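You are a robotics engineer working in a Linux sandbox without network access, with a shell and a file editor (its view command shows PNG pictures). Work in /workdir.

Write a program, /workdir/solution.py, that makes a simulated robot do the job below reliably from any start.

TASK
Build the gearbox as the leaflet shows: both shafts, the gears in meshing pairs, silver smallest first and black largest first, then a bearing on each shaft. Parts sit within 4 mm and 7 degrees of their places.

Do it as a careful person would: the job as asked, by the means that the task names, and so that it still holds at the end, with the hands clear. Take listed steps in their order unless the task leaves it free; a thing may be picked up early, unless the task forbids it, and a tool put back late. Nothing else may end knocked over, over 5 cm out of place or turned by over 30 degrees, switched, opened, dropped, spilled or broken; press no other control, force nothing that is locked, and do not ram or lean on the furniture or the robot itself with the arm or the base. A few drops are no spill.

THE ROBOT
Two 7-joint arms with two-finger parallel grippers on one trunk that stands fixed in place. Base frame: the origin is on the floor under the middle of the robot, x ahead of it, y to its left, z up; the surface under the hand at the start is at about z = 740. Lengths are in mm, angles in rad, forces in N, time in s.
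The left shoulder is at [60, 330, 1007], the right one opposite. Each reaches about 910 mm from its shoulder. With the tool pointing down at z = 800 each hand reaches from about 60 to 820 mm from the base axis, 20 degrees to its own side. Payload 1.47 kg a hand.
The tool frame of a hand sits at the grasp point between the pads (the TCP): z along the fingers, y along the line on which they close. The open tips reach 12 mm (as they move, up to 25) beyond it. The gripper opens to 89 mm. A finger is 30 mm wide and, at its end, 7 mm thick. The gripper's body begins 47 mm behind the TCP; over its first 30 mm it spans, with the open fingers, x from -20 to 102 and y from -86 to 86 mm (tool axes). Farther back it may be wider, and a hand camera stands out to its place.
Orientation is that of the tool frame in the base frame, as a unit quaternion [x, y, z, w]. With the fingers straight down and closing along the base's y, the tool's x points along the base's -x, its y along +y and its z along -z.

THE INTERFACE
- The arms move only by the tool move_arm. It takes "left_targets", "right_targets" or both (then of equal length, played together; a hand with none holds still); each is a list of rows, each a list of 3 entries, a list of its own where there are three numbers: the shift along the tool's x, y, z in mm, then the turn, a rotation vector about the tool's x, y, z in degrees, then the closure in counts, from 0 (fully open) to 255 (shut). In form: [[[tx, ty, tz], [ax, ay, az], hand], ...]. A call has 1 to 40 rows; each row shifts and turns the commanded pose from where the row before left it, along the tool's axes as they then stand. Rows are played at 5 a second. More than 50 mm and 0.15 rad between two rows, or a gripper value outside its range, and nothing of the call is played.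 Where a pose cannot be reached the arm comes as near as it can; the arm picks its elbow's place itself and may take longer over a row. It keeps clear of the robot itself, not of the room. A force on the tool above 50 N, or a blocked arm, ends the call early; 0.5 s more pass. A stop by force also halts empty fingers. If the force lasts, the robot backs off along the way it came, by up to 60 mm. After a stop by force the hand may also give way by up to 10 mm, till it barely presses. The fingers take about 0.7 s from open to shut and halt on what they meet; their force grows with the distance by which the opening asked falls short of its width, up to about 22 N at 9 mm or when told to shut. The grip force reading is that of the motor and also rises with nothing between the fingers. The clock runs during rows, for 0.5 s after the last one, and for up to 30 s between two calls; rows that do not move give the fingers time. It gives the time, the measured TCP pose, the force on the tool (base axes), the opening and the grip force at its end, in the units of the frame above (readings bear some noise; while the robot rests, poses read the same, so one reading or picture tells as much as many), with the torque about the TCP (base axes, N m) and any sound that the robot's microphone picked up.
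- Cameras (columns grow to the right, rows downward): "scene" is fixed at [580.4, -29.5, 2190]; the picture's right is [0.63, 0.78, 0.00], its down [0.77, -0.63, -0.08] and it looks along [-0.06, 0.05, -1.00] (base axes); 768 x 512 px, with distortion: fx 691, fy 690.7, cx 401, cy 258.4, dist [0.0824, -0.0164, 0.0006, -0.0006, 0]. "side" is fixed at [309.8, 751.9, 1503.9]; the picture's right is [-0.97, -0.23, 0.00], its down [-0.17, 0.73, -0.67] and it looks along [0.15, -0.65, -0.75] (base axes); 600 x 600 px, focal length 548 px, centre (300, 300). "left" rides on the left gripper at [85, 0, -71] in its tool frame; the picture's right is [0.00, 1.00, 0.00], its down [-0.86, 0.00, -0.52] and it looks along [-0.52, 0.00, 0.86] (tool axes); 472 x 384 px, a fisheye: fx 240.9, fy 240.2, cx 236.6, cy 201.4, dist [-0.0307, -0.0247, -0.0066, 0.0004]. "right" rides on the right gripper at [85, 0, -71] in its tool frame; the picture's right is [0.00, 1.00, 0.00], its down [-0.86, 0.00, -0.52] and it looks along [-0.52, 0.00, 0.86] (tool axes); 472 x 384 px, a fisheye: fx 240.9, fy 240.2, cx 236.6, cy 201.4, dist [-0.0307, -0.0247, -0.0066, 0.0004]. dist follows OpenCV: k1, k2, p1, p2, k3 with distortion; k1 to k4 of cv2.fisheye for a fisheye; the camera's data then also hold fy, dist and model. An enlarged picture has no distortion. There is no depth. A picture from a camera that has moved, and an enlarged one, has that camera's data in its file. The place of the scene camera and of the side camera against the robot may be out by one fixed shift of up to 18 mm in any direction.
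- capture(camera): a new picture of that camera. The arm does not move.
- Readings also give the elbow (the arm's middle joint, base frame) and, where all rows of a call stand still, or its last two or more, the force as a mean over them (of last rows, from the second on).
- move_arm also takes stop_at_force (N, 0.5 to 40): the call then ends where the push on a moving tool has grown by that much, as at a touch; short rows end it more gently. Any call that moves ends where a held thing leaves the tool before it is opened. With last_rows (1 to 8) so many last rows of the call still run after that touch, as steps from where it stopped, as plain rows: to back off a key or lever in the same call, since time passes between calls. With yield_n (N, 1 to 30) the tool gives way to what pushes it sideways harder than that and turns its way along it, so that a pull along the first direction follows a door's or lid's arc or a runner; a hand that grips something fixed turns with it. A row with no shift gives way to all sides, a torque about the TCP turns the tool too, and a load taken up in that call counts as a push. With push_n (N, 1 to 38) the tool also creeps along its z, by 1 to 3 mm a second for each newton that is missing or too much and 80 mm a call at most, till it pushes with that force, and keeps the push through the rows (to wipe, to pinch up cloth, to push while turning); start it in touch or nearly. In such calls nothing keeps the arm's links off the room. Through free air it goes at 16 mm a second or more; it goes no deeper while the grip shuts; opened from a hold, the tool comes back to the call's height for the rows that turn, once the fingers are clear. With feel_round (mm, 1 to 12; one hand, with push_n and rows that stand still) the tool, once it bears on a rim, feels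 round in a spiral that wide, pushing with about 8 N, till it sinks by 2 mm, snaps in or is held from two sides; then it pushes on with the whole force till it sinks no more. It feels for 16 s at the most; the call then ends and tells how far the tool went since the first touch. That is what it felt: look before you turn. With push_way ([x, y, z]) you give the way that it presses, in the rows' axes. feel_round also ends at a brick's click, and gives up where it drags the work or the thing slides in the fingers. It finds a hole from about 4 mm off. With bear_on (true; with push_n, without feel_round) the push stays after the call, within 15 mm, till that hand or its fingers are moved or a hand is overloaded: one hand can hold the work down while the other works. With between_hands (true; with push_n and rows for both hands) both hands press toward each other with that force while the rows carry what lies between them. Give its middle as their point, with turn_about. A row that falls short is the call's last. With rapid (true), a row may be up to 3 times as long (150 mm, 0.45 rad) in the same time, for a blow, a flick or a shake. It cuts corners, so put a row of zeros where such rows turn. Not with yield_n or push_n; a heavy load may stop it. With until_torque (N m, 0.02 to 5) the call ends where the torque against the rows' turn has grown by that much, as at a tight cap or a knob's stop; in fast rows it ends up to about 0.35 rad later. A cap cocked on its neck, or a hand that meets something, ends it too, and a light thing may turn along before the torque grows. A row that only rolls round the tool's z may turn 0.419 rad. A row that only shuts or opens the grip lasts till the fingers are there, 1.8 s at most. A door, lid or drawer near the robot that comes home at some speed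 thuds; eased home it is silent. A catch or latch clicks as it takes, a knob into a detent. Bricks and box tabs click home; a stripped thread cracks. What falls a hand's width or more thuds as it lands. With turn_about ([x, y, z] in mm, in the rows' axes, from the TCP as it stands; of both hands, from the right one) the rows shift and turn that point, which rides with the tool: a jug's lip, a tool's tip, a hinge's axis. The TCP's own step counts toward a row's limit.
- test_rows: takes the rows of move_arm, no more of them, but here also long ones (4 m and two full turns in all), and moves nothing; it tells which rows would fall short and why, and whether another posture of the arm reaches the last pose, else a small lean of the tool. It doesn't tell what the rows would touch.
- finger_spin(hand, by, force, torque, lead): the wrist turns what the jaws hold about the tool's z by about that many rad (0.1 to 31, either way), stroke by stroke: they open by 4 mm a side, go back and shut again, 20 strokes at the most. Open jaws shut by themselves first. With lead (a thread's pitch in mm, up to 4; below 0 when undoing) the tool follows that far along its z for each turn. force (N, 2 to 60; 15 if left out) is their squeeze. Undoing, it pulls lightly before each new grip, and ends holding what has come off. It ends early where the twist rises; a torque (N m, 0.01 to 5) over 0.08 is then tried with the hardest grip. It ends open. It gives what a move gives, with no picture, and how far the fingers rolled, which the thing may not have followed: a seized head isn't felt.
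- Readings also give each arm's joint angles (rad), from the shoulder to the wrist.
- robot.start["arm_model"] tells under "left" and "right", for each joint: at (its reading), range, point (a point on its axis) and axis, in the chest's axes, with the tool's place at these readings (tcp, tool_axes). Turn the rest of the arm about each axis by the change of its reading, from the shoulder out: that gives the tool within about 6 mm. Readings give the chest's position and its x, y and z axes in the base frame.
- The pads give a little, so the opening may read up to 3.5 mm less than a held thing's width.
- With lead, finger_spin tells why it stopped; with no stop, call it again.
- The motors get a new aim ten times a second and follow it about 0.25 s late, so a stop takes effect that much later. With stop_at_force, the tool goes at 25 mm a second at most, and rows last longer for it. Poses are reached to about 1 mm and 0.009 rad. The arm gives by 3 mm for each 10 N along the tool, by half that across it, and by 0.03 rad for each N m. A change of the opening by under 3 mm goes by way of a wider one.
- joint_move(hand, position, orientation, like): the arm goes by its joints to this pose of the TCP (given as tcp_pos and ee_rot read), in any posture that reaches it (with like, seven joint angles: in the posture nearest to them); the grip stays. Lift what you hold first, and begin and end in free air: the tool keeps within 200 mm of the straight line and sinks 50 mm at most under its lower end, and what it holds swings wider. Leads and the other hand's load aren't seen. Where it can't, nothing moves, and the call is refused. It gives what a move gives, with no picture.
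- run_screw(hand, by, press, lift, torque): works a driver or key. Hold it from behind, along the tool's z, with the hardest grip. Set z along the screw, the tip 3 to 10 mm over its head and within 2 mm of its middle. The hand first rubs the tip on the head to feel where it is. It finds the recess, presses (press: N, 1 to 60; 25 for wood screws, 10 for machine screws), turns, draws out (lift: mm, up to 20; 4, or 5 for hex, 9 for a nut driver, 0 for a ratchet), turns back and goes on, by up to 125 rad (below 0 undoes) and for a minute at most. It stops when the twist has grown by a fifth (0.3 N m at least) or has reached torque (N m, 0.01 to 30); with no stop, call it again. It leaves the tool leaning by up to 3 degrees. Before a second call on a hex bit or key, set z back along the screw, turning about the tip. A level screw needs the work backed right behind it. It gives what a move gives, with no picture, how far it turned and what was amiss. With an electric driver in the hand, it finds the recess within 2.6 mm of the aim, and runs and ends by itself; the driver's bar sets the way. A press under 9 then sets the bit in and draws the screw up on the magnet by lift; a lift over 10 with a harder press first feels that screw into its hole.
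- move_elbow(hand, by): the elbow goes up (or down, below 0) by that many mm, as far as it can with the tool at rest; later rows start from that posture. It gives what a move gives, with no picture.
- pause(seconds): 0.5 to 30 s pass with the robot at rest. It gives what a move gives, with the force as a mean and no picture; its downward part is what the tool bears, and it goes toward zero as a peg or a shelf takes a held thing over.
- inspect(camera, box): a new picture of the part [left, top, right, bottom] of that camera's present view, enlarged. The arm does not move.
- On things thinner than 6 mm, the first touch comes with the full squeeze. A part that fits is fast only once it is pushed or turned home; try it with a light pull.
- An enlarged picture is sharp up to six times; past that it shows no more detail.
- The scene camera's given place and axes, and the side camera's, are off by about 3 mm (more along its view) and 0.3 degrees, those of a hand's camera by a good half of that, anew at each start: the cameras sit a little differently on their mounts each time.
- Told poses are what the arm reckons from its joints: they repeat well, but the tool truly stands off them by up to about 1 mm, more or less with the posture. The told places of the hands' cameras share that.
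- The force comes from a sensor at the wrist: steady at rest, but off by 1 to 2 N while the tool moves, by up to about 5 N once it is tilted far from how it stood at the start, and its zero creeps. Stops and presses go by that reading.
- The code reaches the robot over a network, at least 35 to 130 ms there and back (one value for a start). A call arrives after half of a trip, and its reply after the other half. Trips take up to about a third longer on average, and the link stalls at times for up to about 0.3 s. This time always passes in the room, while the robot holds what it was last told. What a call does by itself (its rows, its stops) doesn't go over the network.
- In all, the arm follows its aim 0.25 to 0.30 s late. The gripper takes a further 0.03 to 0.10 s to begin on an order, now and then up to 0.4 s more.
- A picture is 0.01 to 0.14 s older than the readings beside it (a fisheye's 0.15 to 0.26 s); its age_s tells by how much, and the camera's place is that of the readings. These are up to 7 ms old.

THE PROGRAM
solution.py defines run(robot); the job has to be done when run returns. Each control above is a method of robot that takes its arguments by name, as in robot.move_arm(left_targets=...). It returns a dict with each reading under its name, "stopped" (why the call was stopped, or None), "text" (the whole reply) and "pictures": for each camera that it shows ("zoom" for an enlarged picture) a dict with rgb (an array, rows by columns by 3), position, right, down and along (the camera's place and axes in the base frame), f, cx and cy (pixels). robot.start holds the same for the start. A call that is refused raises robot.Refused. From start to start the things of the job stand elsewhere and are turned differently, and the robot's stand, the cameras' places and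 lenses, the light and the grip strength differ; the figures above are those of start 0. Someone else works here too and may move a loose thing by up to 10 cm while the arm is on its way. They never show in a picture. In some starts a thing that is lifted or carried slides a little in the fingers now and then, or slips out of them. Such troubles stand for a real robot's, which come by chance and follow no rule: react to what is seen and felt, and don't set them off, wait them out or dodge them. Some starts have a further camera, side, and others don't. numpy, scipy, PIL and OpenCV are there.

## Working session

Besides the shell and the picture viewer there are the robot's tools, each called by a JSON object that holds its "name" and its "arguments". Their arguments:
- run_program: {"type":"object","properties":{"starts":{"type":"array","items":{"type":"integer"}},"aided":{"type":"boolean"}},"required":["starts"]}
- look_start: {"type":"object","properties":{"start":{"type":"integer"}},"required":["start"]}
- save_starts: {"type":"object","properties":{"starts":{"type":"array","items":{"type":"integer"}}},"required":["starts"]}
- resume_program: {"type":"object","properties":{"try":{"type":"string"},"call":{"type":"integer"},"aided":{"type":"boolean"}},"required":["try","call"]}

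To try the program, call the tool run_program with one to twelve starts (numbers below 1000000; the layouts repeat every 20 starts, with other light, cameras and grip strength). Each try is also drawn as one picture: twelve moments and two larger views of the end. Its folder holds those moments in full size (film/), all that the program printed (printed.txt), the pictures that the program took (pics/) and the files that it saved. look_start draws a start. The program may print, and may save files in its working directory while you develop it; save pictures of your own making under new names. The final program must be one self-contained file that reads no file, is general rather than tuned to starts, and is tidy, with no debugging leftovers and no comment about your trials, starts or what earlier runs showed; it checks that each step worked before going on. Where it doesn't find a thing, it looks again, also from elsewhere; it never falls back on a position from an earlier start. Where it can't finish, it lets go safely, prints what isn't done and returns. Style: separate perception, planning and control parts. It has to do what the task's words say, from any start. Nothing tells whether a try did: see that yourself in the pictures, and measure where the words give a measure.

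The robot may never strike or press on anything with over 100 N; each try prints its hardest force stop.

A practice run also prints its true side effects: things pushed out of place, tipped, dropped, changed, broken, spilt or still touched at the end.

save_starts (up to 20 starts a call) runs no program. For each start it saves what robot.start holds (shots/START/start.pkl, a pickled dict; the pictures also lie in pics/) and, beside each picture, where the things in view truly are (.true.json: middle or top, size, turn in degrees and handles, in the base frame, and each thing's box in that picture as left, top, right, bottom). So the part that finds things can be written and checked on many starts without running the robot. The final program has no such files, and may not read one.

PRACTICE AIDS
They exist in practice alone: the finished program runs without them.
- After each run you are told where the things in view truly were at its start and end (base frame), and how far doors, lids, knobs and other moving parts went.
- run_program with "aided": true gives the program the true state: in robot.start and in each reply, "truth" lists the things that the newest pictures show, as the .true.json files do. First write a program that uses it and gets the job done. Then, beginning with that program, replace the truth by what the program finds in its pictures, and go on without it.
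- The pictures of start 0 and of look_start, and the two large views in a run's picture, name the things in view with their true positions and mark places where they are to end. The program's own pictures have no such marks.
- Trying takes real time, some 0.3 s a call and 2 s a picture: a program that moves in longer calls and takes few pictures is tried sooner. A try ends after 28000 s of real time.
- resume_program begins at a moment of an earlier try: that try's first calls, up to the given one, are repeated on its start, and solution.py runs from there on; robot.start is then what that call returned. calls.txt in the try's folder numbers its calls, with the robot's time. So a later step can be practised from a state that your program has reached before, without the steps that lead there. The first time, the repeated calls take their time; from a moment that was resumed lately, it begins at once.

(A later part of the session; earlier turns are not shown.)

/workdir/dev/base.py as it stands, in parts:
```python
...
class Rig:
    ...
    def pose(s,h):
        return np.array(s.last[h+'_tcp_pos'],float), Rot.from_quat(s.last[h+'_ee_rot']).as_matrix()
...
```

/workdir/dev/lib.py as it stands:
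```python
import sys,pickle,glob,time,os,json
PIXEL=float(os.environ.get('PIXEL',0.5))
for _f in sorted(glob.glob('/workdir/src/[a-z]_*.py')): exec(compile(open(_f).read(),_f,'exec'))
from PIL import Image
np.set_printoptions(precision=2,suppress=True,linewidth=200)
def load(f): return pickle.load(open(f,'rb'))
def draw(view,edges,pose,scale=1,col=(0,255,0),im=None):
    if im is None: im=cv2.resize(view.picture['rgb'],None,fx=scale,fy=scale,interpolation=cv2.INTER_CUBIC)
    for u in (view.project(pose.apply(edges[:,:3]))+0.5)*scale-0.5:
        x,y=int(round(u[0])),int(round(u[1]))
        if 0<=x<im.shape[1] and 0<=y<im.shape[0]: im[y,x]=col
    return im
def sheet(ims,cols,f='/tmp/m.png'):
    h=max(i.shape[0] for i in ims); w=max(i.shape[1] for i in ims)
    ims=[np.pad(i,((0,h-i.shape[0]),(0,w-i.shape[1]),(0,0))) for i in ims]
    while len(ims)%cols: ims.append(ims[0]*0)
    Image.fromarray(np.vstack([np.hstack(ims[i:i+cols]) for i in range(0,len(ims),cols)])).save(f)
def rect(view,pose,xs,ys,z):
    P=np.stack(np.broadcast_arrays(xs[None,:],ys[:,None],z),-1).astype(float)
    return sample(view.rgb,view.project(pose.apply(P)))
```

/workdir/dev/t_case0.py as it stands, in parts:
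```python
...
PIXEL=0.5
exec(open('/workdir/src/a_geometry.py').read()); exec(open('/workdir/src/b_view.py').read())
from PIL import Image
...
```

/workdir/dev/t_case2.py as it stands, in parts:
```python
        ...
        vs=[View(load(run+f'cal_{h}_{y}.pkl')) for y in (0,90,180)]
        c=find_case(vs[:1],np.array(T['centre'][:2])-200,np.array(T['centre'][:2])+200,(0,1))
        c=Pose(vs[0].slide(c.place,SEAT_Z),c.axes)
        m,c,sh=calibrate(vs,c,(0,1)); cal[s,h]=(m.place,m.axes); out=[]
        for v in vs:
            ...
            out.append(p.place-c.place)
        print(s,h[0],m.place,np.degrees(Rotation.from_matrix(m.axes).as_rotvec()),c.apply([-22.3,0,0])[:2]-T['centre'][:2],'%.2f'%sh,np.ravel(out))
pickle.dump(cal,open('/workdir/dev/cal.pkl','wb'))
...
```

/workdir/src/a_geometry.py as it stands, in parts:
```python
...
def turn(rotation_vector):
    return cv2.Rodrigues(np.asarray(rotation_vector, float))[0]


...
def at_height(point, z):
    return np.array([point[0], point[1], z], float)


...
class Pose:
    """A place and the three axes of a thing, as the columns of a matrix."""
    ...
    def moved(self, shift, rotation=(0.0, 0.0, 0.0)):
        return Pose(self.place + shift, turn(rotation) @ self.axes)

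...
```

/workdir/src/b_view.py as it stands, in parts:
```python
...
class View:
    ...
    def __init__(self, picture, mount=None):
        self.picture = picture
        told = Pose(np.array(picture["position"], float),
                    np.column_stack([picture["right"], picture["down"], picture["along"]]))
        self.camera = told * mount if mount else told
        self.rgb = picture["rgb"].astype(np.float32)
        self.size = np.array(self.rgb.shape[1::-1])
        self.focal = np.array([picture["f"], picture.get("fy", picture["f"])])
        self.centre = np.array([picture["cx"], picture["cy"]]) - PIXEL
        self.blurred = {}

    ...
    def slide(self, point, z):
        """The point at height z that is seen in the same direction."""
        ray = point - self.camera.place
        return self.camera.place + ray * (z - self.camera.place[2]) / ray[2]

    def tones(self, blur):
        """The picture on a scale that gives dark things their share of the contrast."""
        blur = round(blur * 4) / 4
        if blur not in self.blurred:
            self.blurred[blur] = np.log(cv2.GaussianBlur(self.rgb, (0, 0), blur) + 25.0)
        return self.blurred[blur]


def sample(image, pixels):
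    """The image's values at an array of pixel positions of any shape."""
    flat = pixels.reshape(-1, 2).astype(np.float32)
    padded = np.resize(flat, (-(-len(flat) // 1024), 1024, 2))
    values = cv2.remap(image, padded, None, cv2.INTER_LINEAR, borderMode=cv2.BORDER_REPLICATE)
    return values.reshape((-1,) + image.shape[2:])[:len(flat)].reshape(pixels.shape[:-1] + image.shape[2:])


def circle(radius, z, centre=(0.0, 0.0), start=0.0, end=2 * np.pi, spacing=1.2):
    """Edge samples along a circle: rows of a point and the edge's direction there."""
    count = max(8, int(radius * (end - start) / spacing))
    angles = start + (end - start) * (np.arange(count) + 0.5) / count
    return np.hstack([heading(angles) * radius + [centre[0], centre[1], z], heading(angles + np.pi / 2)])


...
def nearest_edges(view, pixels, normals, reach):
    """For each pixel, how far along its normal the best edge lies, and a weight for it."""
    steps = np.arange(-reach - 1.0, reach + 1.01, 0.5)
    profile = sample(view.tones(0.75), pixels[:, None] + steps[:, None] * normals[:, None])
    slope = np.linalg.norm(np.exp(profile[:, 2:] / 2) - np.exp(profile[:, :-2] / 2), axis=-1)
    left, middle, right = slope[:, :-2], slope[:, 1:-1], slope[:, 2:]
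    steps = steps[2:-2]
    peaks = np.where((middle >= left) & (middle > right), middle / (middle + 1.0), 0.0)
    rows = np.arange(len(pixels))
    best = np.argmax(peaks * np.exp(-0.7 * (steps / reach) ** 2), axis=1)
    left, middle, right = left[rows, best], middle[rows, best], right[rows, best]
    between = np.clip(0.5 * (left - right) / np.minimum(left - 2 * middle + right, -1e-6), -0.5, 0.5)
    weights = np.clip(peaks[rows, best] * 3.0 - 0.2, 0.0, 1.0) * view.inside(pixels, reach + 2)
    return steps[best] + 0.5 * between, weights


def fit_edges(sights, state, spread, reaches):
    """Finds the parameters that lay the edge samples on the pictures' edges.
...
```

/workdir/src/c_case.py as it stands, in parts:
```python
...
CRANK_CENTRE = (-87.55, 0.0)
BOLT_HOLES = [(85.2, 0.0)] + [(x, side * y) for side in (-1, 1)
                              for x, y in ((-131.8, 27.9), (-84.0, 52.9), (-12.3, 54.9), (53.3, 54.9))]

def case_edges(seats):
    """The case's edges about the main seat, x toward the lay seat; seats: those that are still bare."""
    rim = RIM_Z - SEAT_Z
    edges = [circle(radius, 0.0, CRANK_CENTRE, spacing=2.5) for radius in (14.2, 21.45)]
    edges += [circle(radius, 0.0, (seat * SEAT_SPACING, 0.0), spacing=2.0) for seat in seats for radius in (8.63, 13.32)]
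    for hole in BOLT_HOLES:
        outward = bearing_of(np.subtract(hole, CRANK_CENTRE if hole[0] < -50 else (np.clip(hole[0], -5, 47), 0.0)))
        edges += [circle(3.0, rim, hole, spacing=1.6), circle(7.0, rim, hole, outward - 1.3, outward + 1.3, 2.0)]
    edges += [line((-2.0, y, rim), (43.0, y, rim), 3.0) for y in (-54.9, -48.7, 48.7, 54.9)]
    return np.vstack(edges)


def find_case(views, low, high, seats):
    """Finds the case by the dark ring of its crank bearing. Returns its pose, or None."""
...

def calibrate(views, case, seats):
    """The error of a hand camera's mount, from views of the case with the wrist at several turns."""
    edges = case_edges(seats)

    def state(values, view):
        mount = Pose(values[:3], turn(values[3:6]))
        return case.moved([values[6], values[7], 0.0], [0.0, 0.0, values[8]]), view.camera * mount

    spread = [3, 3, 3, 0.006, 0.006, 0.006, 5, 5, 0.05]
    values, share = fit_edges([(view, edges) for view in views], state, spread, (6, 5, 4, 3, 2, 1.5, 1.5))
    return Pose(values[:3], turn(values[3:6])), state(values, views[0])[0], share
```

```bash
cd /workdir && python3 - <<'EOF'
s=open('src/b_view.py').read()
s=s.replace('''        self.rgb = picture["rgb"].astype(np.float32)
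''','''        self.rgb = picture["rgb"].astype(np.float32)
        self.light = cv2.GaussianBlur((self.rgb / 255.0) ** 2.2, (0, 0), 0.7)
''')
s=s.replace('''    profile = sample(view.tones(0.75), pixels[:, None] + steps[:, None] * normals[:, None])
    slope = np.linalg.norm(np.exp(profile[:, 2:] / 2) - np.exp(profile[:, :-2] / 2), axis=-1)
''','''    profile = sample(view.light, pixels[:, None] + steps[:, None] * normals[:, None])
    level = profile.mean((1, 2)) + 0.01
    slope = np.linalg.norm(profile[:, 2:] - profile[:, :-2], axis=-1) / level[:, None]
''')
s=s.replace("middle / (middle + 1.0), 0.0)","middle / (middle + 0.5), 0.0)").replace("peaks[rows, best] * 3.0 - 0.2","peaks[rows, best] * 4.0 - 0.3")
open('src/b_view.py','w').write(s)
s=open('src/c_case.py').read()
a=s.index('def calibrate')
s=s[:a]+'''def calibrate(views, near, seats):
    """The error of a hand camera's mount, from views of the case with the wrist at several turns.

    Returns the mount's correction and the case's pose, or None if the views do not agree.
    """
    found = [(view, find_case([view], near - 150, near + 150, seats)) for view in views]
    found = [(view, pose) for view, pose in found if pose]
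    if len(found) < 2:
        return None
    rows = np.vstack([np.hstack([view.camera.axes, -np.eye(3)[:, :2]]) for view, _ in found])
    rough = np.linalg.lstsq(rows, np.hstack([SEAT_Z * UP - pose.place for _, pose in found]), rcond=None)[0]
    case = Pose(at_height(rough[3:], SEAT_Z), found[0][1].axes)

    def state(values, view):
        mount = Pose(rough[:3] + values[:3], turn(values[3:6]))
        return case.moved([values[6], values[7], 0.0], [0.0, 0.0, values[8]]), view.camera * mount

    sights = [(view, case_edges(seats)) for view, _ in found]
    values, share = fit_edges(sights, state, [2, 2, 2, 0.005, 0.005, 0.005, 2, 2, 0.02], (3, 2, 1.5, 1.5))
    mount = Pose(rough[:3] + values[:3], turn(values[3:6]))
    if share < 0.4 or np.linalg.norm(mount.place) > 10.0:
        return None
    return mount, state(values, found[0][0])[0]
'''
s=s.replace("[(85.2, 0.0)]","[(85.4, 0.0)]").replace("((-131.8, 27.9), (-84.0, 52.9), (-12.3, 54.9), (53.3, 54.9))","((-131.4, 27.9), (-83.6, 52.8), (-11.9, 54.8), (53.6, 54.8))").replace("circle(3.0, rim","circle(2.8, rim").replace("(-54.9, -48.7, 48.7, 54.9)","(-54.8, -48.8, 48.8, 54.8)")
open('src/c_case.py','w').write(s)
s=open('dev/t_case2.py').read()
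s=s.replace("""        c=find_case(vs[:1],np.array(T['centre'][:2])-200,np.array(T['centre'][:2])+200,(0,1))
        c=Pose(vs[0].slide(c.place,SEAT_Z),c.axes)
        m,c,sh=calibrate(vs,c,(0,1));""","""        m,c=calibrate(vs,np.array(T['centre'][:2]),(0,1));""").replace("'%.2f'%sh,","'%.2f'%sh2,")
open('dev/t_case2.py','w').write(s)
EOF
python3 dev/t_case2.py
```

```text
2 l [-0.21  1.12  0.23] [-0.03  0.02  0.01] [ 0.12 -0.02] 0.97 [-0.12  0.01  0.18  0.05  0.08 -0.02  0.02 -0.11  0.02]
2 r [0.66 0.45 3.32] [ 0.03 -0.01 -0.  ] [-0.23  0.84] 1.00 [-0.03  0.01  0.1  -0.07 -0.05 -0.04  0.05  0.06  0.01]
6 l [-0.66  0.67  1.03] [-0.02  0.02  0.01] [-0.75  0.33] 1.00 [ 0.04  0.06 -0.01 -0.    0.01 -0.34  0.09  0.04  0.3 ]
6 r [ 2.5  -0.23 -0.2 ] [0.01 0.06 0.04] [-0.78  0.95] 0.99 [-0.01  0.01  0.04 -0.01 -0.02 -0.01  0.03  0.   -0.01]
8 l [ 1.49 -2.17 -1.37] [ 0.02 -0.02 -0.02] [-0.22 -0.12] 0.99 [-0.06  0.08  0.01  0.08  0.06 -0.14  0.07 -0.08  0.3 ]
8 r [1.58 0.26 0.8 ] [-0.01  0.01  0.01] [-0.18 -0.05] 0.96 [ 0.    0.1   0.04  0.03 -0.06 -0.23  0.06  0.    0.24]
11 l [2.36 0.36 0.7 ] [-0.01  0.06  0.05] [-0.47  1.92] 1.00 [ 0.08 -0.07 -0.02 -0.08  0.07 -0.18  0.03 -0.03  0.08]
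11 r [0.82 0.24 1.46] [ 0.05 -0.02 -0.02] [-0.51  0.47] 0.98 [-0.08 -0.01  0.19  0.04  0.02 -0.19  0.04  0.03 -0.13]
14 l [ 0.98  1.11 -0.77] [-0.06  0.02  0.01] [-0.91 -0.59] 1.00 [ 0.04 -0.04  0.16 -0.21 -0.06  0.12 -0.    0.05 -0.21]
14 r [-0.66  0.19  0.35] [-0.05  0.02  0.01] [-0.73  0.25] 0.96 [-0.    0.03  0.09  0.01 -0.03 -0.02 -0.01 -0.02  0.07]
19 l [ 0.86 -0.97  0.56] [-0.    0.02  0.01] [0.42 0.14] 0.98 [ 0.01 -0.11  0.01 -0.08  0.04  0.07  0.06  0.04 -0.1 ]
19 r [ 1.29 -1.51 -0.52] [0.07 0.01 0.01] [0.32 0.48] 0.99 [-0.13 -0.    0.38  0.01  0.04 -0.25  0.03  0.06 -0.28]
[ 0.09  0.02  0.26 13.09] 1.0
[0.11 0.04 0.16 8.97] 1.0
[39.93  0.02  0.32 13.12] 1.0
[-87.64  -0.01   0.1   21.46] 1.0
[-87.65   0.02   0.2   14.2 ] 0.98
[85.65 -0.03 19.91  2.78] 1.0
[-131.52  -27.97   19.77    2.77] 1.0
[-83.67 -52.88  19.87   2.79] 1.0
[-11.93 -54.85  19.85   2.83] 1.0
[ 53.76 -54.8   19.95   2.79] 1.0
[-131.54   27.94   19.72    2.74] 1.0
[-83.65  52.81  19.79   2.73] 1.0
[-11.94  54.83  19.82   2.79] 1.0
[53.75 54.8  19.94  2.79] 1.0
[-54.84] 1.0
[-48.88] 0.86
[48.8] 0.94
[54.81] 1.0
```

```bash
cd /workdir; ls; ls src dev runs; cat src/a_geometry.py src/b_view.py
```

```text
dev
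pics
runs
shots
solution.py
src
start0
dev:
base.py
cal.pkl
e1.py
e2.py
e3.py
e4.py
e5.py
e6.py
lib.py
mont.py
t_case0.py
t_case1.py
t_case2.py
tools.py
truth.json

runs:
002_start1
003_start0
004_start0
005_start0
006_start0
007_start0
008_start0
009_start11
009_start14
009_start19
009_start2
009_start6
009_start8

src:
a_geometry.py
b_view.py
c_case.py
"""Builds the gearbox: two shafts, four meshing pairs of gears and two bearings.

Lengths are in mm, angles in rad, and places in the robot's base frame.
The file has four parts: the things, perception, planning and control.
"""
from dataclasses import dataclass, field

import cv2
import numpy as np
from scipy.ndimage import maximum_filter
from scipy.spatial.transform import Rotation

# =============================================================================
# The things
# =============================================================================

UP = np.array([0.0, 0.0, 1.0])
TABLE_Z = 740.0
BOARD_Z = 749.0
HOLDER_Z = 771.0
SEAT_Z = 776.0
RIM_Z = 796.0
SEAT_SPACING = 40.0
SHAFT_FOOT = 20.0
COLLAR_THICKNESS = 2.0
COLLAR_RADIUS = 10.0


def unit(vector):
    return vector / np.linalg.norm(vector, axis=-1, keepdims=True)


def wrap(angle):
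    return (angle + np.pi) % (2 * np.pi) - np.pi


def turn(rotation_vector):
    return cv2.Rodrigues(np.asarray(rotation_vector, float))[0]


def yawed(angle):
    return turn([0.0, 0.0, angle])


def heading(angle):
    angle = np.asarray(angle, float)
    return np.stack([np.cos(angle), np.sin(angle), np.zeros_like(angle)], -1)


def bearing_of(vector):
    return float(np.arctan2(vector[1], vector[0]))


def at_height(point, z):
    return np.array([point[0], point[1], z], float)


def flat_distance(a, b):
    return float(np.hypot(a[0] - b[0], a[1] - b[1]))


@dataclass
class Pose:
    """A place and the three axes of a thing, as the columns of a matrix."""
    place: np.ndarray
    axes: np.ndarray = field(default_factory=lambda: np.eye(3))

    def apply(self, points):
        return np.asarray(points, float) @ self.axes.T + self.place

    def local(self, points):
        return (np.asarray(points, float) - self.place) @ self.axes

    def __mul__(self, other):
        return Pose(self.apply(other.place), self.axes @ other.axes)

    def inverse(self):
        return Pose(-self.place @ self.axes, self.axes.T)

    def moved(self, shift, rotation=(0.0, 0.0, 0.0)):
        return Pose(self.place + shift, turn(rotation) @ self.axes)

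    @property
    def axis(self):
        return self.axes[:, 2]

    @property
    def tilt(self):
        return float(np.arccos(min(1.0, abs(self.axes[2, 2]))))

    @property
    def yaw(self):
        return bearing_of(self.axes[:, 0])


# =============================================================================
# Perception
# =============================================================================

class View:
    """A picture with its camera. `mount` corrects the camera's told pose."""

    def __init__(self, picture, mount=None):
        self.picture = picture
        told = Pose(np.array(picture["position"], float),
                    np.column_stack([picture["right"], picture["down"], picture["along"]]))
        self.camera = told * mount if mount else told
        self.rgb = picture["rgb"].astype(np.float32)
        self.light = cv2.GaussianBlur((self.rgb / 255.0) ** 2.2, (0, 0), 0.7)
        self.size = np.array(self.rgb.shape[1::-1])
        self.focal = np.array([picture["f"], picture.get("fy", picture["f"])])
        self.centre = np.array([picture["cx"], picture["cy"]]) - PIXEL
        self.blurred = {}

    def project(self, points, camera=None):
        x, y, z = np.moveaxis((camera or self.camera).local(points), -1, 0)
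        model, k = self.picture.get("model"), self.picture.get("dist")
        if model == "fisheye":
            radius = np.hypot(x, y) + 1e-9
            angle = np.minimum(np.arctan2(radius, z), 1.4)
            scale = angle * np.polyval([k[3], k[2], k[1], k[0], 1.0], angle ** 2) / radius
            x, y = x * scale, y * scale
        else:
            x, y = x / np.maximum(z, 1e-3), y / np.maximum(z, 1e-3)
            if k is not None:
                square = np.minimum(x * x + y * y, 1.5)
                scale = np.polyval([k[4], k[1], k[0], 1.0], square)
                x, y = (x * scale + 2 * k[2] * x * y + k[3] * (square + 2 * x * x),
                        y * scale + 2 * k[3] * x * y + k[2] * (square + 2 * y * y))
        return np.stack([x, y], -1) * self.focal + self.centre

    def inside(self, pixels, margin=2.0):
        return np.all((pixels >= margin) & (pixels <= self.size - 1 - margin), axis=-1)

    def scale_at(self, point):
        """Pixels to the mm, across the line of sight."""
        across = unit(np.cross(point - self.camera.place, self.camera.axes[:, 1]))
        return float(np.linalg.norm(self.project(point + across) - self.project(point)))

    def slide(self, point, z):
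        """The point at height z that is seen in the same direction."""
        ray = point - self.camera.place
        return self.camera.place + ray * (z - self.camera.place[2]) / ray[2]

    def tones(self, blur):
        """The picture on a scale that gives dark things their share of the contrast."""
        blur = round(blur * 4) / 4
        if blur not in self.blurred:
            self.blurred[blur] = np.log(cv2.GaussianBlur(self.rgb, (0, 0), blur) + 25.0)
        return self.blurred[blur]


def sample(image, pixels):
    """The image's values at an array of pixel positions of any shape."""
    flat = pixels.reshape(-1, 2).astype(np.float32)
    padded = np.resize(flat, (-(-len(flat) // 1024), 1024, 2))
    values = cv2.remap(image, padded, None, cv2.INTER_LINEAR, borderMode=cv2.BORDER_REPLICATE)
    return values.reshape((-1,) + image.shape[2:])[:len(flat)].reshape(pixels.shape[:-1] + image.shape[2:])


def circle(radius, z, centre=(0.0, 0.0), start=0.0, end=2 * np.pi, spacing=1.2):
    """Edge samples along a circle: rows of a point and the edge's direction there."""
    count = max(8, int(radius * (end - start) / spacing))
    angles = start + (end - start) * (np.arange(count) + 0.5) / count
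    return np.hstack([heading(angles) * radius + [centre[0], centre[1], z], heading(angles + np.pi / 2)])


def line(start, end, spacing=2.0):
    start, end = np.array(start, float), np.array(end, float)
    count = max(2, int(np.linalg.norm(end - start) / spacing))
    points = start + np.outer((np.arange(count) + 0.5) / count, end - start)
    return np.hstack([points, np.tile(unit(end - start), (count, 1))])


def project_edges(view, edges, pose):
    """The pixels of edge samples, and the normals of the edges in the picture."""
    pixels = view.project(pose.apply(edges[:, :3]))
    along = unit(view.project(pose.apply(edges[:, :3] + 0.05 * edges[:, 3:])) - pixels + 1e-9)
    return pixels, along[:, ::-1] * [-1.0, 1.0]


def edge_strength(image, pixels, normals, gap=1.0):
    """Near 1 where a clear edge runs through the pixel across its normal, else near 0."""
    along = normals[..., ::-1] * [-1.0, 1.0]
    across = np.abs(sample(image, pixels + gap * normals) - sample(image, pixels - gap * normals)).sum(-1)
    aside = np.abs(sample(image, pixels + gap * along) - sample(image, pixels - gap * along)).sum(-1)
    return np.maximum(across - aside, 0.0) / (across + 0.15)


def nearest_edges(view, pixels, normals, reach):
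    """For each pixel, how far along its normal the best edge lies, and a weight for it."""
    steps = np.arange(-reach - 1.0, reach + 1.01, 0.5)
    profile = sample(view.light, pixels[:, None] + steps[:, None] * normals[:, None])
    level = profile.mean((1, 2)) + 0.01
    slope = np.linalg.norm(profile[:, 2:] - profile[:, :-2], axis=-1) / level[:, None]
    left, middle, right = slope[:, :-2], slope[:, 1:-1], slope[:, 2:]
    steps = steps[2:-2]
    peaks = np.where((middle >= left) & (middle > right), middle / (middle + 0.5), 0.0)
    rows = np.arange(len(pixels))
    best = np.argmax(peaks * np.exp(-0.7 * (steps / reach) ** 2), axis=1)
    left, middle, right = left[rows, best], middle[rows, best], right[rows, best]
    between = np.clip(0.5 * (left - right) / np.minimum(left - 2 * middle + right, -1e-6), -0.5, 0.5)
    weights = np.clip(peaks[rows, best] * 4.0 - 0.3, 0.0, 1.0) * view.inside(pixels, reach + 2)
    return steps[best] + 0.5 * between, weights


def fit_edges(sights, state, spread, reaches):
    """Finds the parameters that lay the edge samples on the pictures' edges.

    sights: pairs of a view and its edge samples. state(parameters, view) gives the thing's pose and
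    the camera's. spread: how far each parameter may plausibly be from zero. reaches: how far, in
    pixels, the edges are sought in each round. Returns the parameters and the share of samples that fit.
    """
    spread = np.asarray(spread, float)
    values = np.zeros(len(spread))

    def pixels_at(parameters):
        parts = []
        for view, edges in sights:
            pose, camera = state(parameters, view)
            parts.append(view.project(pose.apply(edges[:, :3]), camera))
        return np.vstack(parts)

    share = 0.0
    for reach in reaches:
        pixels, normals, offsets, weights = pixels_at(values), [], [], []
        for (view, edges), own in zip(sights, np.split(pixels, np.cumsum([len(e) for _, e in sights]))):
            normals.append(project_edges(view, edges, state(values, view)[0])[1])
            offset, weight = nearest_edges(view, own, normals[-1], reach)
            offsets.append(offset)
            weights.append(weight)
        normals, offsets, weights = np.vstack(normals), np.hstack(offsets), np.hstack(weights)
        jacobian = np.column_stack([np.sum((pixels_at(values + step) - pixels) * normals, 1) / 1e-3
                                    for step in np.diag(spread * 1e-3)])
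        step, trust = np.zeros(len(spread)), weights
        for _ in range(5):
            step = np.linalg.solve((jacobian.T * trust) @ jacobian + 3.0 * np.eye(len(spread)),
                                   (jacobian.T * trust) @ offsets - 3.0 * values / spread)
            misses = offsets - jacobian @ step
            trust = weights / (1.0 + (misses / (0.25 * reach)) ** 2) ** 2
        values = values + step * spread
        share = float(np.mean(weights * (np.abs(misses) < 0.8)))
    return values, share


def refine(sights, pose, spread, reaches=(4, 3, 2, 2, 1.5)):
    """Fits a pose; spread gives the freedom of its shift along, and turn about, the base axes."""
    values, share = fit_edges(sights, lambda v, view: (pose.moved(v[:3], v[3:]), None), spread, reaches)
    return pose.moved(values[:3], values[3:]), share
```

```bash
cd /workdir; cat src/c_case.py dev/lib.py dev/base.py
```

```text
class Map:
    """Pictures laid flat on the plane at height z; where they overlap, the later one counts."""

    def __init__(self, views, low, high, z, step=1.0):
        self.views, self.step = views, step
        xs, ys = np.arange(low[0], high[0], step), np.arange(low[1], high[1], step)
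        self.points = np.stack(np.broadcast_arrays(xs[:, None], ys[None, :], z), -1).astype(np.float32)
        self.source = np.full(self.points.shape[:2], -1)
        self.tones = np.zeros(self.points.shape, np.float32)
        depth = np.full(self.source.shape, -np.inf)
        for index, view in enumerate(views):
            coarse = view.project(self.points[::8, ::8])
            if not view.inside(coarse).any():
                continue
            pixels = view.project(self.points).astype(np.float32)
            room = np.minimum(pixels, view.size - 1 - pixels).min(-1)
            room = np.where(room > 1, np.minimum(room, 60) + view.focal[0] / 30, -np.inf)
            mask = room > depth
            self.tones[mask] = sample(view.tones(0.5), pixels[mask])
            self.source[mask], depth[mask] = index, room[mask]

    def filtered(self, image, kernel):
        return cv2.filter2D(image, -1, kernel.astype(np.float32), borderType=cv2.BORDER_REPLICATE)

    def offsets(self, radius):
        steps = np.arange(-round(radius / self.step), round(radius / self.step) + 1) * self.step
        return steps[:, None] + 1j * steps[None, :]

    def ring_mean(self, image, inner, outer):
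        distance = np.abs(self.offsets(outer))
        kernel = (distance >= inner) & (distance <= outer)
        return self.filtered(image, kernel / kernel.sum())

    def peaks(self, score, spacing, count, floor):
        """The best local maxima, each as its point and the view that shows it."""
        top = (score == maximum_filter(score, int(2 * spacing / self.step) + 1)) & (score > floor) & (self.source >= 0)
        cells = sorted(zip(*np.nonzero(top)), key=lambda cell: -score[cell])[:count]
        return [(self.points[cell].astype(float), self.views[self.source[cell]]) for cell in cells]


CRANK_CENTRE = (-87.55, 0.0)
BOLT_HOLES = [(85.4, 0.0)] + [(x, side * y) for side in (-1, 1)
                              for x, y in ((-131.4, 27.9), (-83.6, 52.8), (-11.9, 54.8), (53.6, 54.8))]


def case_edges(seats):
    """The case's edges about the main seat, x toward the lay seat; seats: those that are still bare."""
    rim = RIM_Z - SEAT_Z
    edges = [circle(radius, 0.0, CRANK_CENTRE, spacing=2.5) for radius in (14.2, 21.45)]
    edges += [circle(radius, 0.0, (seat * SEAT_SPACING, 0.0), spacing=2.0) for seat in seats for radius in (8.63, 13.32)]
    for hole in BOLT_HOLES:
        outward = bearing_of(np.subtract(hole, CRANK_CENTRE if hole[0] < -50 else (np.clip(hole[0], -5, 47), 0.0)))
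        edges += [circle(2.8, rim, hole, spacing=1.6), circle(7.0, rim, hole, outward - 1.3, outward + 1.3, 2.0)]
    edges += [line((-2.0, y, rim), (43.0, y, rim), 3.0) for y in (-54.8, -48.8, 48.8, 54.8)]
    return np.vstack(edges)


def find_case(views, low, high, seats):
    """Finds the case by the dark ring of its crank bearing. Returns its pose, or None."""
    chart = Map(views, low, high, SEAT_Z, 1.5)
    grey = chart.tones.mean(-1)
    rings = np.minimum(chart.ring_mean(grey, 10.5, 13.5), chart.ring_mean(grey, 22.5, 26.0))
    edges, best, best_share = case_edges(seats), None, 0.3
    for point, view in chart.peaks(rings - chart.ring_mean(grey, 15.5, 20.0), 15, 5, 0.1):
        blur = max(1.0, 1.2 * view.scale_at(point))
        poses = [Pose(point - CRANK_CENTRE[0] * heading(yaw), yawed(yaw)) for yaw in np.radians(np.arange(0, 360, 1.5))]
        pose = max(poses, key=lambda p: edge_strength(view.tones(blur), *project_edges(view, edges, p), blur).mean())
        pose, share = refine([(view, edges)], pose, [3, 3, 5, 1e-6, 1e-6, 0.05])
        if share > best_share:
            best, best_share = pose, share
    return best


def calibrate(views, near, seats):
    """The error of a hand camera's mount, from views of the case with the wrist at several turns.

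    Returns the mount's correction and the case's pose, or None if the views do not agree.
    """
    found = [(view, find_case([view], near - 150, near + 150, seats)) for view in views]
    found = [(view, pose) for view, pose in found if pose]
    if len(found) < 2:
        return None
    rows = np.vstack([np.hstack([view.camera.axes, -np.eye(3)[:, :2]]) for view, _ in found])
    rough = np.linalg.lstsq(rows, np.hstack([SEAT_Z * UP - pose.place for _, pose in found]), rcond=None)[0]
    case = Pose(at_height(rough[3:], SEAT_Z), found[0][1].axes)

    def state(values, view):
        mount = Pose(rough[:3] + values[:3], turn(values[3:6]))
        return case.moved([values[6], values[7], 0.0], [0.0, 0.0, values[8]]), view.camera * mount

    sights = [(view, case_edges(seats)) for view, _ in found]
    values, share = fit_edges(sights, state, [2, 2, 2, 0.005, 0.005, 0.005, 2, 2, 0.02], (3, 2, 1.5, 1.5))
    mount = Pose(rough[:3] + values[:3], turn(values[3:6]))
    if share < 0.4 or np.linalg.norm(mount.place) > 10.0:
        return None
    return mount, state(values, found[0][0])[0]
import sys,pickle,glob,time,os,json
PIXEL=float(os.environ.get('PIXEL',0.5))
for _f in sorted(glob.glob('/workdir/src/[a-z]_*.py')): exec(compile(open(_f).read(),_f,'exec'))
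from PIL import Image
np.set_printoptions(precision=2,suppress=True,linewidth=200)
def load(f): return pickle.load(open(f,'rb'))
def draw(view,edges,pose,scale=1,col=(0,255,0),im=None):
    if im is None: im=cv2.resize(view.picture['rgb'],None,fx=scale,fy=scale,interpolation=cv2.INTER_CUBIC)
    for u in (view.project(pose.apply(edges[:,:3]))+0.5)*scale-0.5:
        x,y=int(round(u[0])),int(round(u[1]))
        if 0<=x<im.shape[1] and 0<=y<im.shape[0]: im[y,x]=col
    return im
def sheet(ims,cols,f='/tmp/m.png'):
    h=max(i.shape[0] for i in ims); w=max(i.shape[1] for i in ims)
    ims=[np.pad(i,((0,h-i.shape[0]),(0,w-i.shape[1]),(0,0))) for i in ims]
    while len(ims)%cols: ims.append(ims[0]*0)
    Image.fromarray(np.vstack([np.hstack(ims[i:i+cols]) for i in range(0,len(ims),cols)])).save(f)
def rect(view,pose,xs,ys,z):
    P=np.stack(np.broadcast_arrays(xs[None,:],ys[:,None],z),-1).astype(float)
    return sample(view.rgb,view.project(pose.apply(P)))
import numpy as np, pickle
from PIL import Image
from scipy.spatial.transform import Rotation as Rot
np.set_printoptions(precision=2, suppress=True, linewidth=200)
def down(yaw_deg, pitch=0.0, roll=0.0):
    R0=np.diag([-1.,1.,-1.])
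    return Rot.from_euler('z',yaw_deg,degrees=True).as_matrix()@R0@Rot.from_euler('yx',[pitch,roll],degrees=True).as_matrix()
class Rig:
    def __init__(s, robot):
        s.robot=robot; s.last=robot.start; s.grip={'left':0,'right':0}; s.n=0; s.cmd={h:s.pose(h) for h in s.grip}
    def pose(s,h):
        return np.array(s.last[h+'_tcp_pos'],float), Rot.from_quat(s.last[h+'_ee_rot']).as_matrix()
    def rows(s,h,p1,R1=None,step=45,rstep=0.13,grip=None,frm=None):
        p0,R0=s.cmd[h]
        if R1 is None: R1=R0
        rv=Rot.from_matrix(R0.T@R1).as_rotvec()
        n=int(max(1,np.ceil(np.linalg.norm(p1-p0)/step),np.ceil(np.linalg.norm(rv)/rstep)))
        out=[];R=R0
        g=s.grip[h] if grip is None else grip
        for i in range(n):
            out.append([(R.T@(np.array(p1)-p0)/n).tolist(),np.degrees(rv/n).tolist(),int(g)])
            R=R@Rot.from_rotvec(rv/n).as_matrix()
        s.grip[h]=g
        return out
    def raw(s,h,rows,**k):
        s.last=s.robot.move_arm(**{h+'_targets':rows},**k); s.grip[h]=rows[-1][2]
        p,R=s.cmd[h]
        for t,a,_ in rows:
            p=p+R@np.array(t); R=R@Rot.from_rotvec(a,degrees=True).as_matrix()
        s.cmd[h]=(p,R)
        if s.last['stopped'] or np.linalg.norm(s.pose(h)[0]-p)>3: s.cmd[h]=s.pose(h)
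        return s.last
    def go(s,h,p,R=None,step=45,grip=None,say=True,**k):
        p=np.array(p,float)
        r=s.raw(h,s.rows(h,p,R,step,grip=grip),**k)
        q,Q=s.pose(h)
        if say: print('go',h,p,'err',q-p,'rot', None if R is None else np.degrees(Rot.from_matrix(Q@R.T).as_rotvec()),'F',r[h+'_ft_force'],r[h+'_moment'],'open',r[h+'_opening'],r[h+'_grasp_force'],r['stopped'],'t',r['time'])
        return r
    def close(s,h,g,n=4):
        r=s.raw(h,[[[0,0,0],[0,0,0],int(g)]]*n)
        print('grip',g,r[h+'_opening'],r[h+'_grasp_force'],r[h+'_ft_force'],r[h+'_tcp_pos'])
        return r
    def keep(s,r,name):
        for k,p in r['pictures'].items():
            Image.fromarray(p['rgb']).save(f'{name}.png')
            d=dict(p); d['last']={a:b for a,b in s.last.items() if a not in('pictures','arm_model')}; d['truth']=r.get('truth')
            pickle.dump(d,open(f'{name}.pkl','wb'))
    def cap(s,c,name):
        r=s.robot.capture(camera=c); s.keep(r,name); return r
    def zoom(s,c,box,name):
        r=s.robot.inspect(camera=c,box=[int(b) for b in box]); s.keep(r,name); return r
def project(pic,P):
    P=np.atleast_2d(P)-pic['position']
    x,y,z=P@pic['right'],P@pic['down'],P@pic['along']
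    f=pic['f']; fy=pic.get('fy',f)
    if pic.get('model')=='fisheye':
        r=np.hypot(x,y)+1e-12; t=np.arctan2(r,z); k=pic['dist']
        td=t*(1+k[0]*t**2+k[1]*t**4+k[2]*t**6+k[3]*t**8)
        a,b=x/r*td,y/r*td
    else:
        a,b=x/z,y/z
        if pic.get('model')=='radial':
            k1,k2,p1,p2,k3=pic['dist']; r2=a*a+b*b; s=1+k1*r2+k2*r2**2+k3*r2**3
            a,b=a*s+2*p1*a*b+p2*(r2+2*a*a),b*s+p1*(r2+2*b*b)+2*p2*a*b
    return np.stack([f*a+pic['cx'],fy*b+pic['cy']],1)
def camat(g,h):
    p,R=g.pose(h); s=g.robot.start['pictures'][h]
    p0=np.array(g.robot.start[h+'_tcp_pos']); R0=Rot.from_quat(g.robot.start[h+'_ee_rot']).as_matrix()
    d=dict(s); T=R@R0.T
    d['position']=p+T@(s['position']-p0)
    for k in('right','down','along'): d[k]=T@s[k]
    return d
def zoomat(g,c,P,rad,name):
    pic=camat(g,c) if c in('left','right') else g.robot.start['pictures'][c]
    u=project(pic,np.array(P,float))[0]; r=rad*pic['f']/np.linalg.norm(np.array(P)-pic['position'])
    H,W=pic['rgb'].shape[:2]
    return g.zoom(c,[max(0,u[0]-r),max(0,u[1]-r),min(W,u[0]+r),min(H,u[1]+r)],name)
def aim(g,h,P,dist,yaw,elev,**k):
    R=down(yaw,-(90-elev-31.2))
    al=R@np.array([-0.518,0,0.855])
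    return g.go(h,np.array(P)-al*dist-R@np.array([85,0,-71]),R,**k)
```

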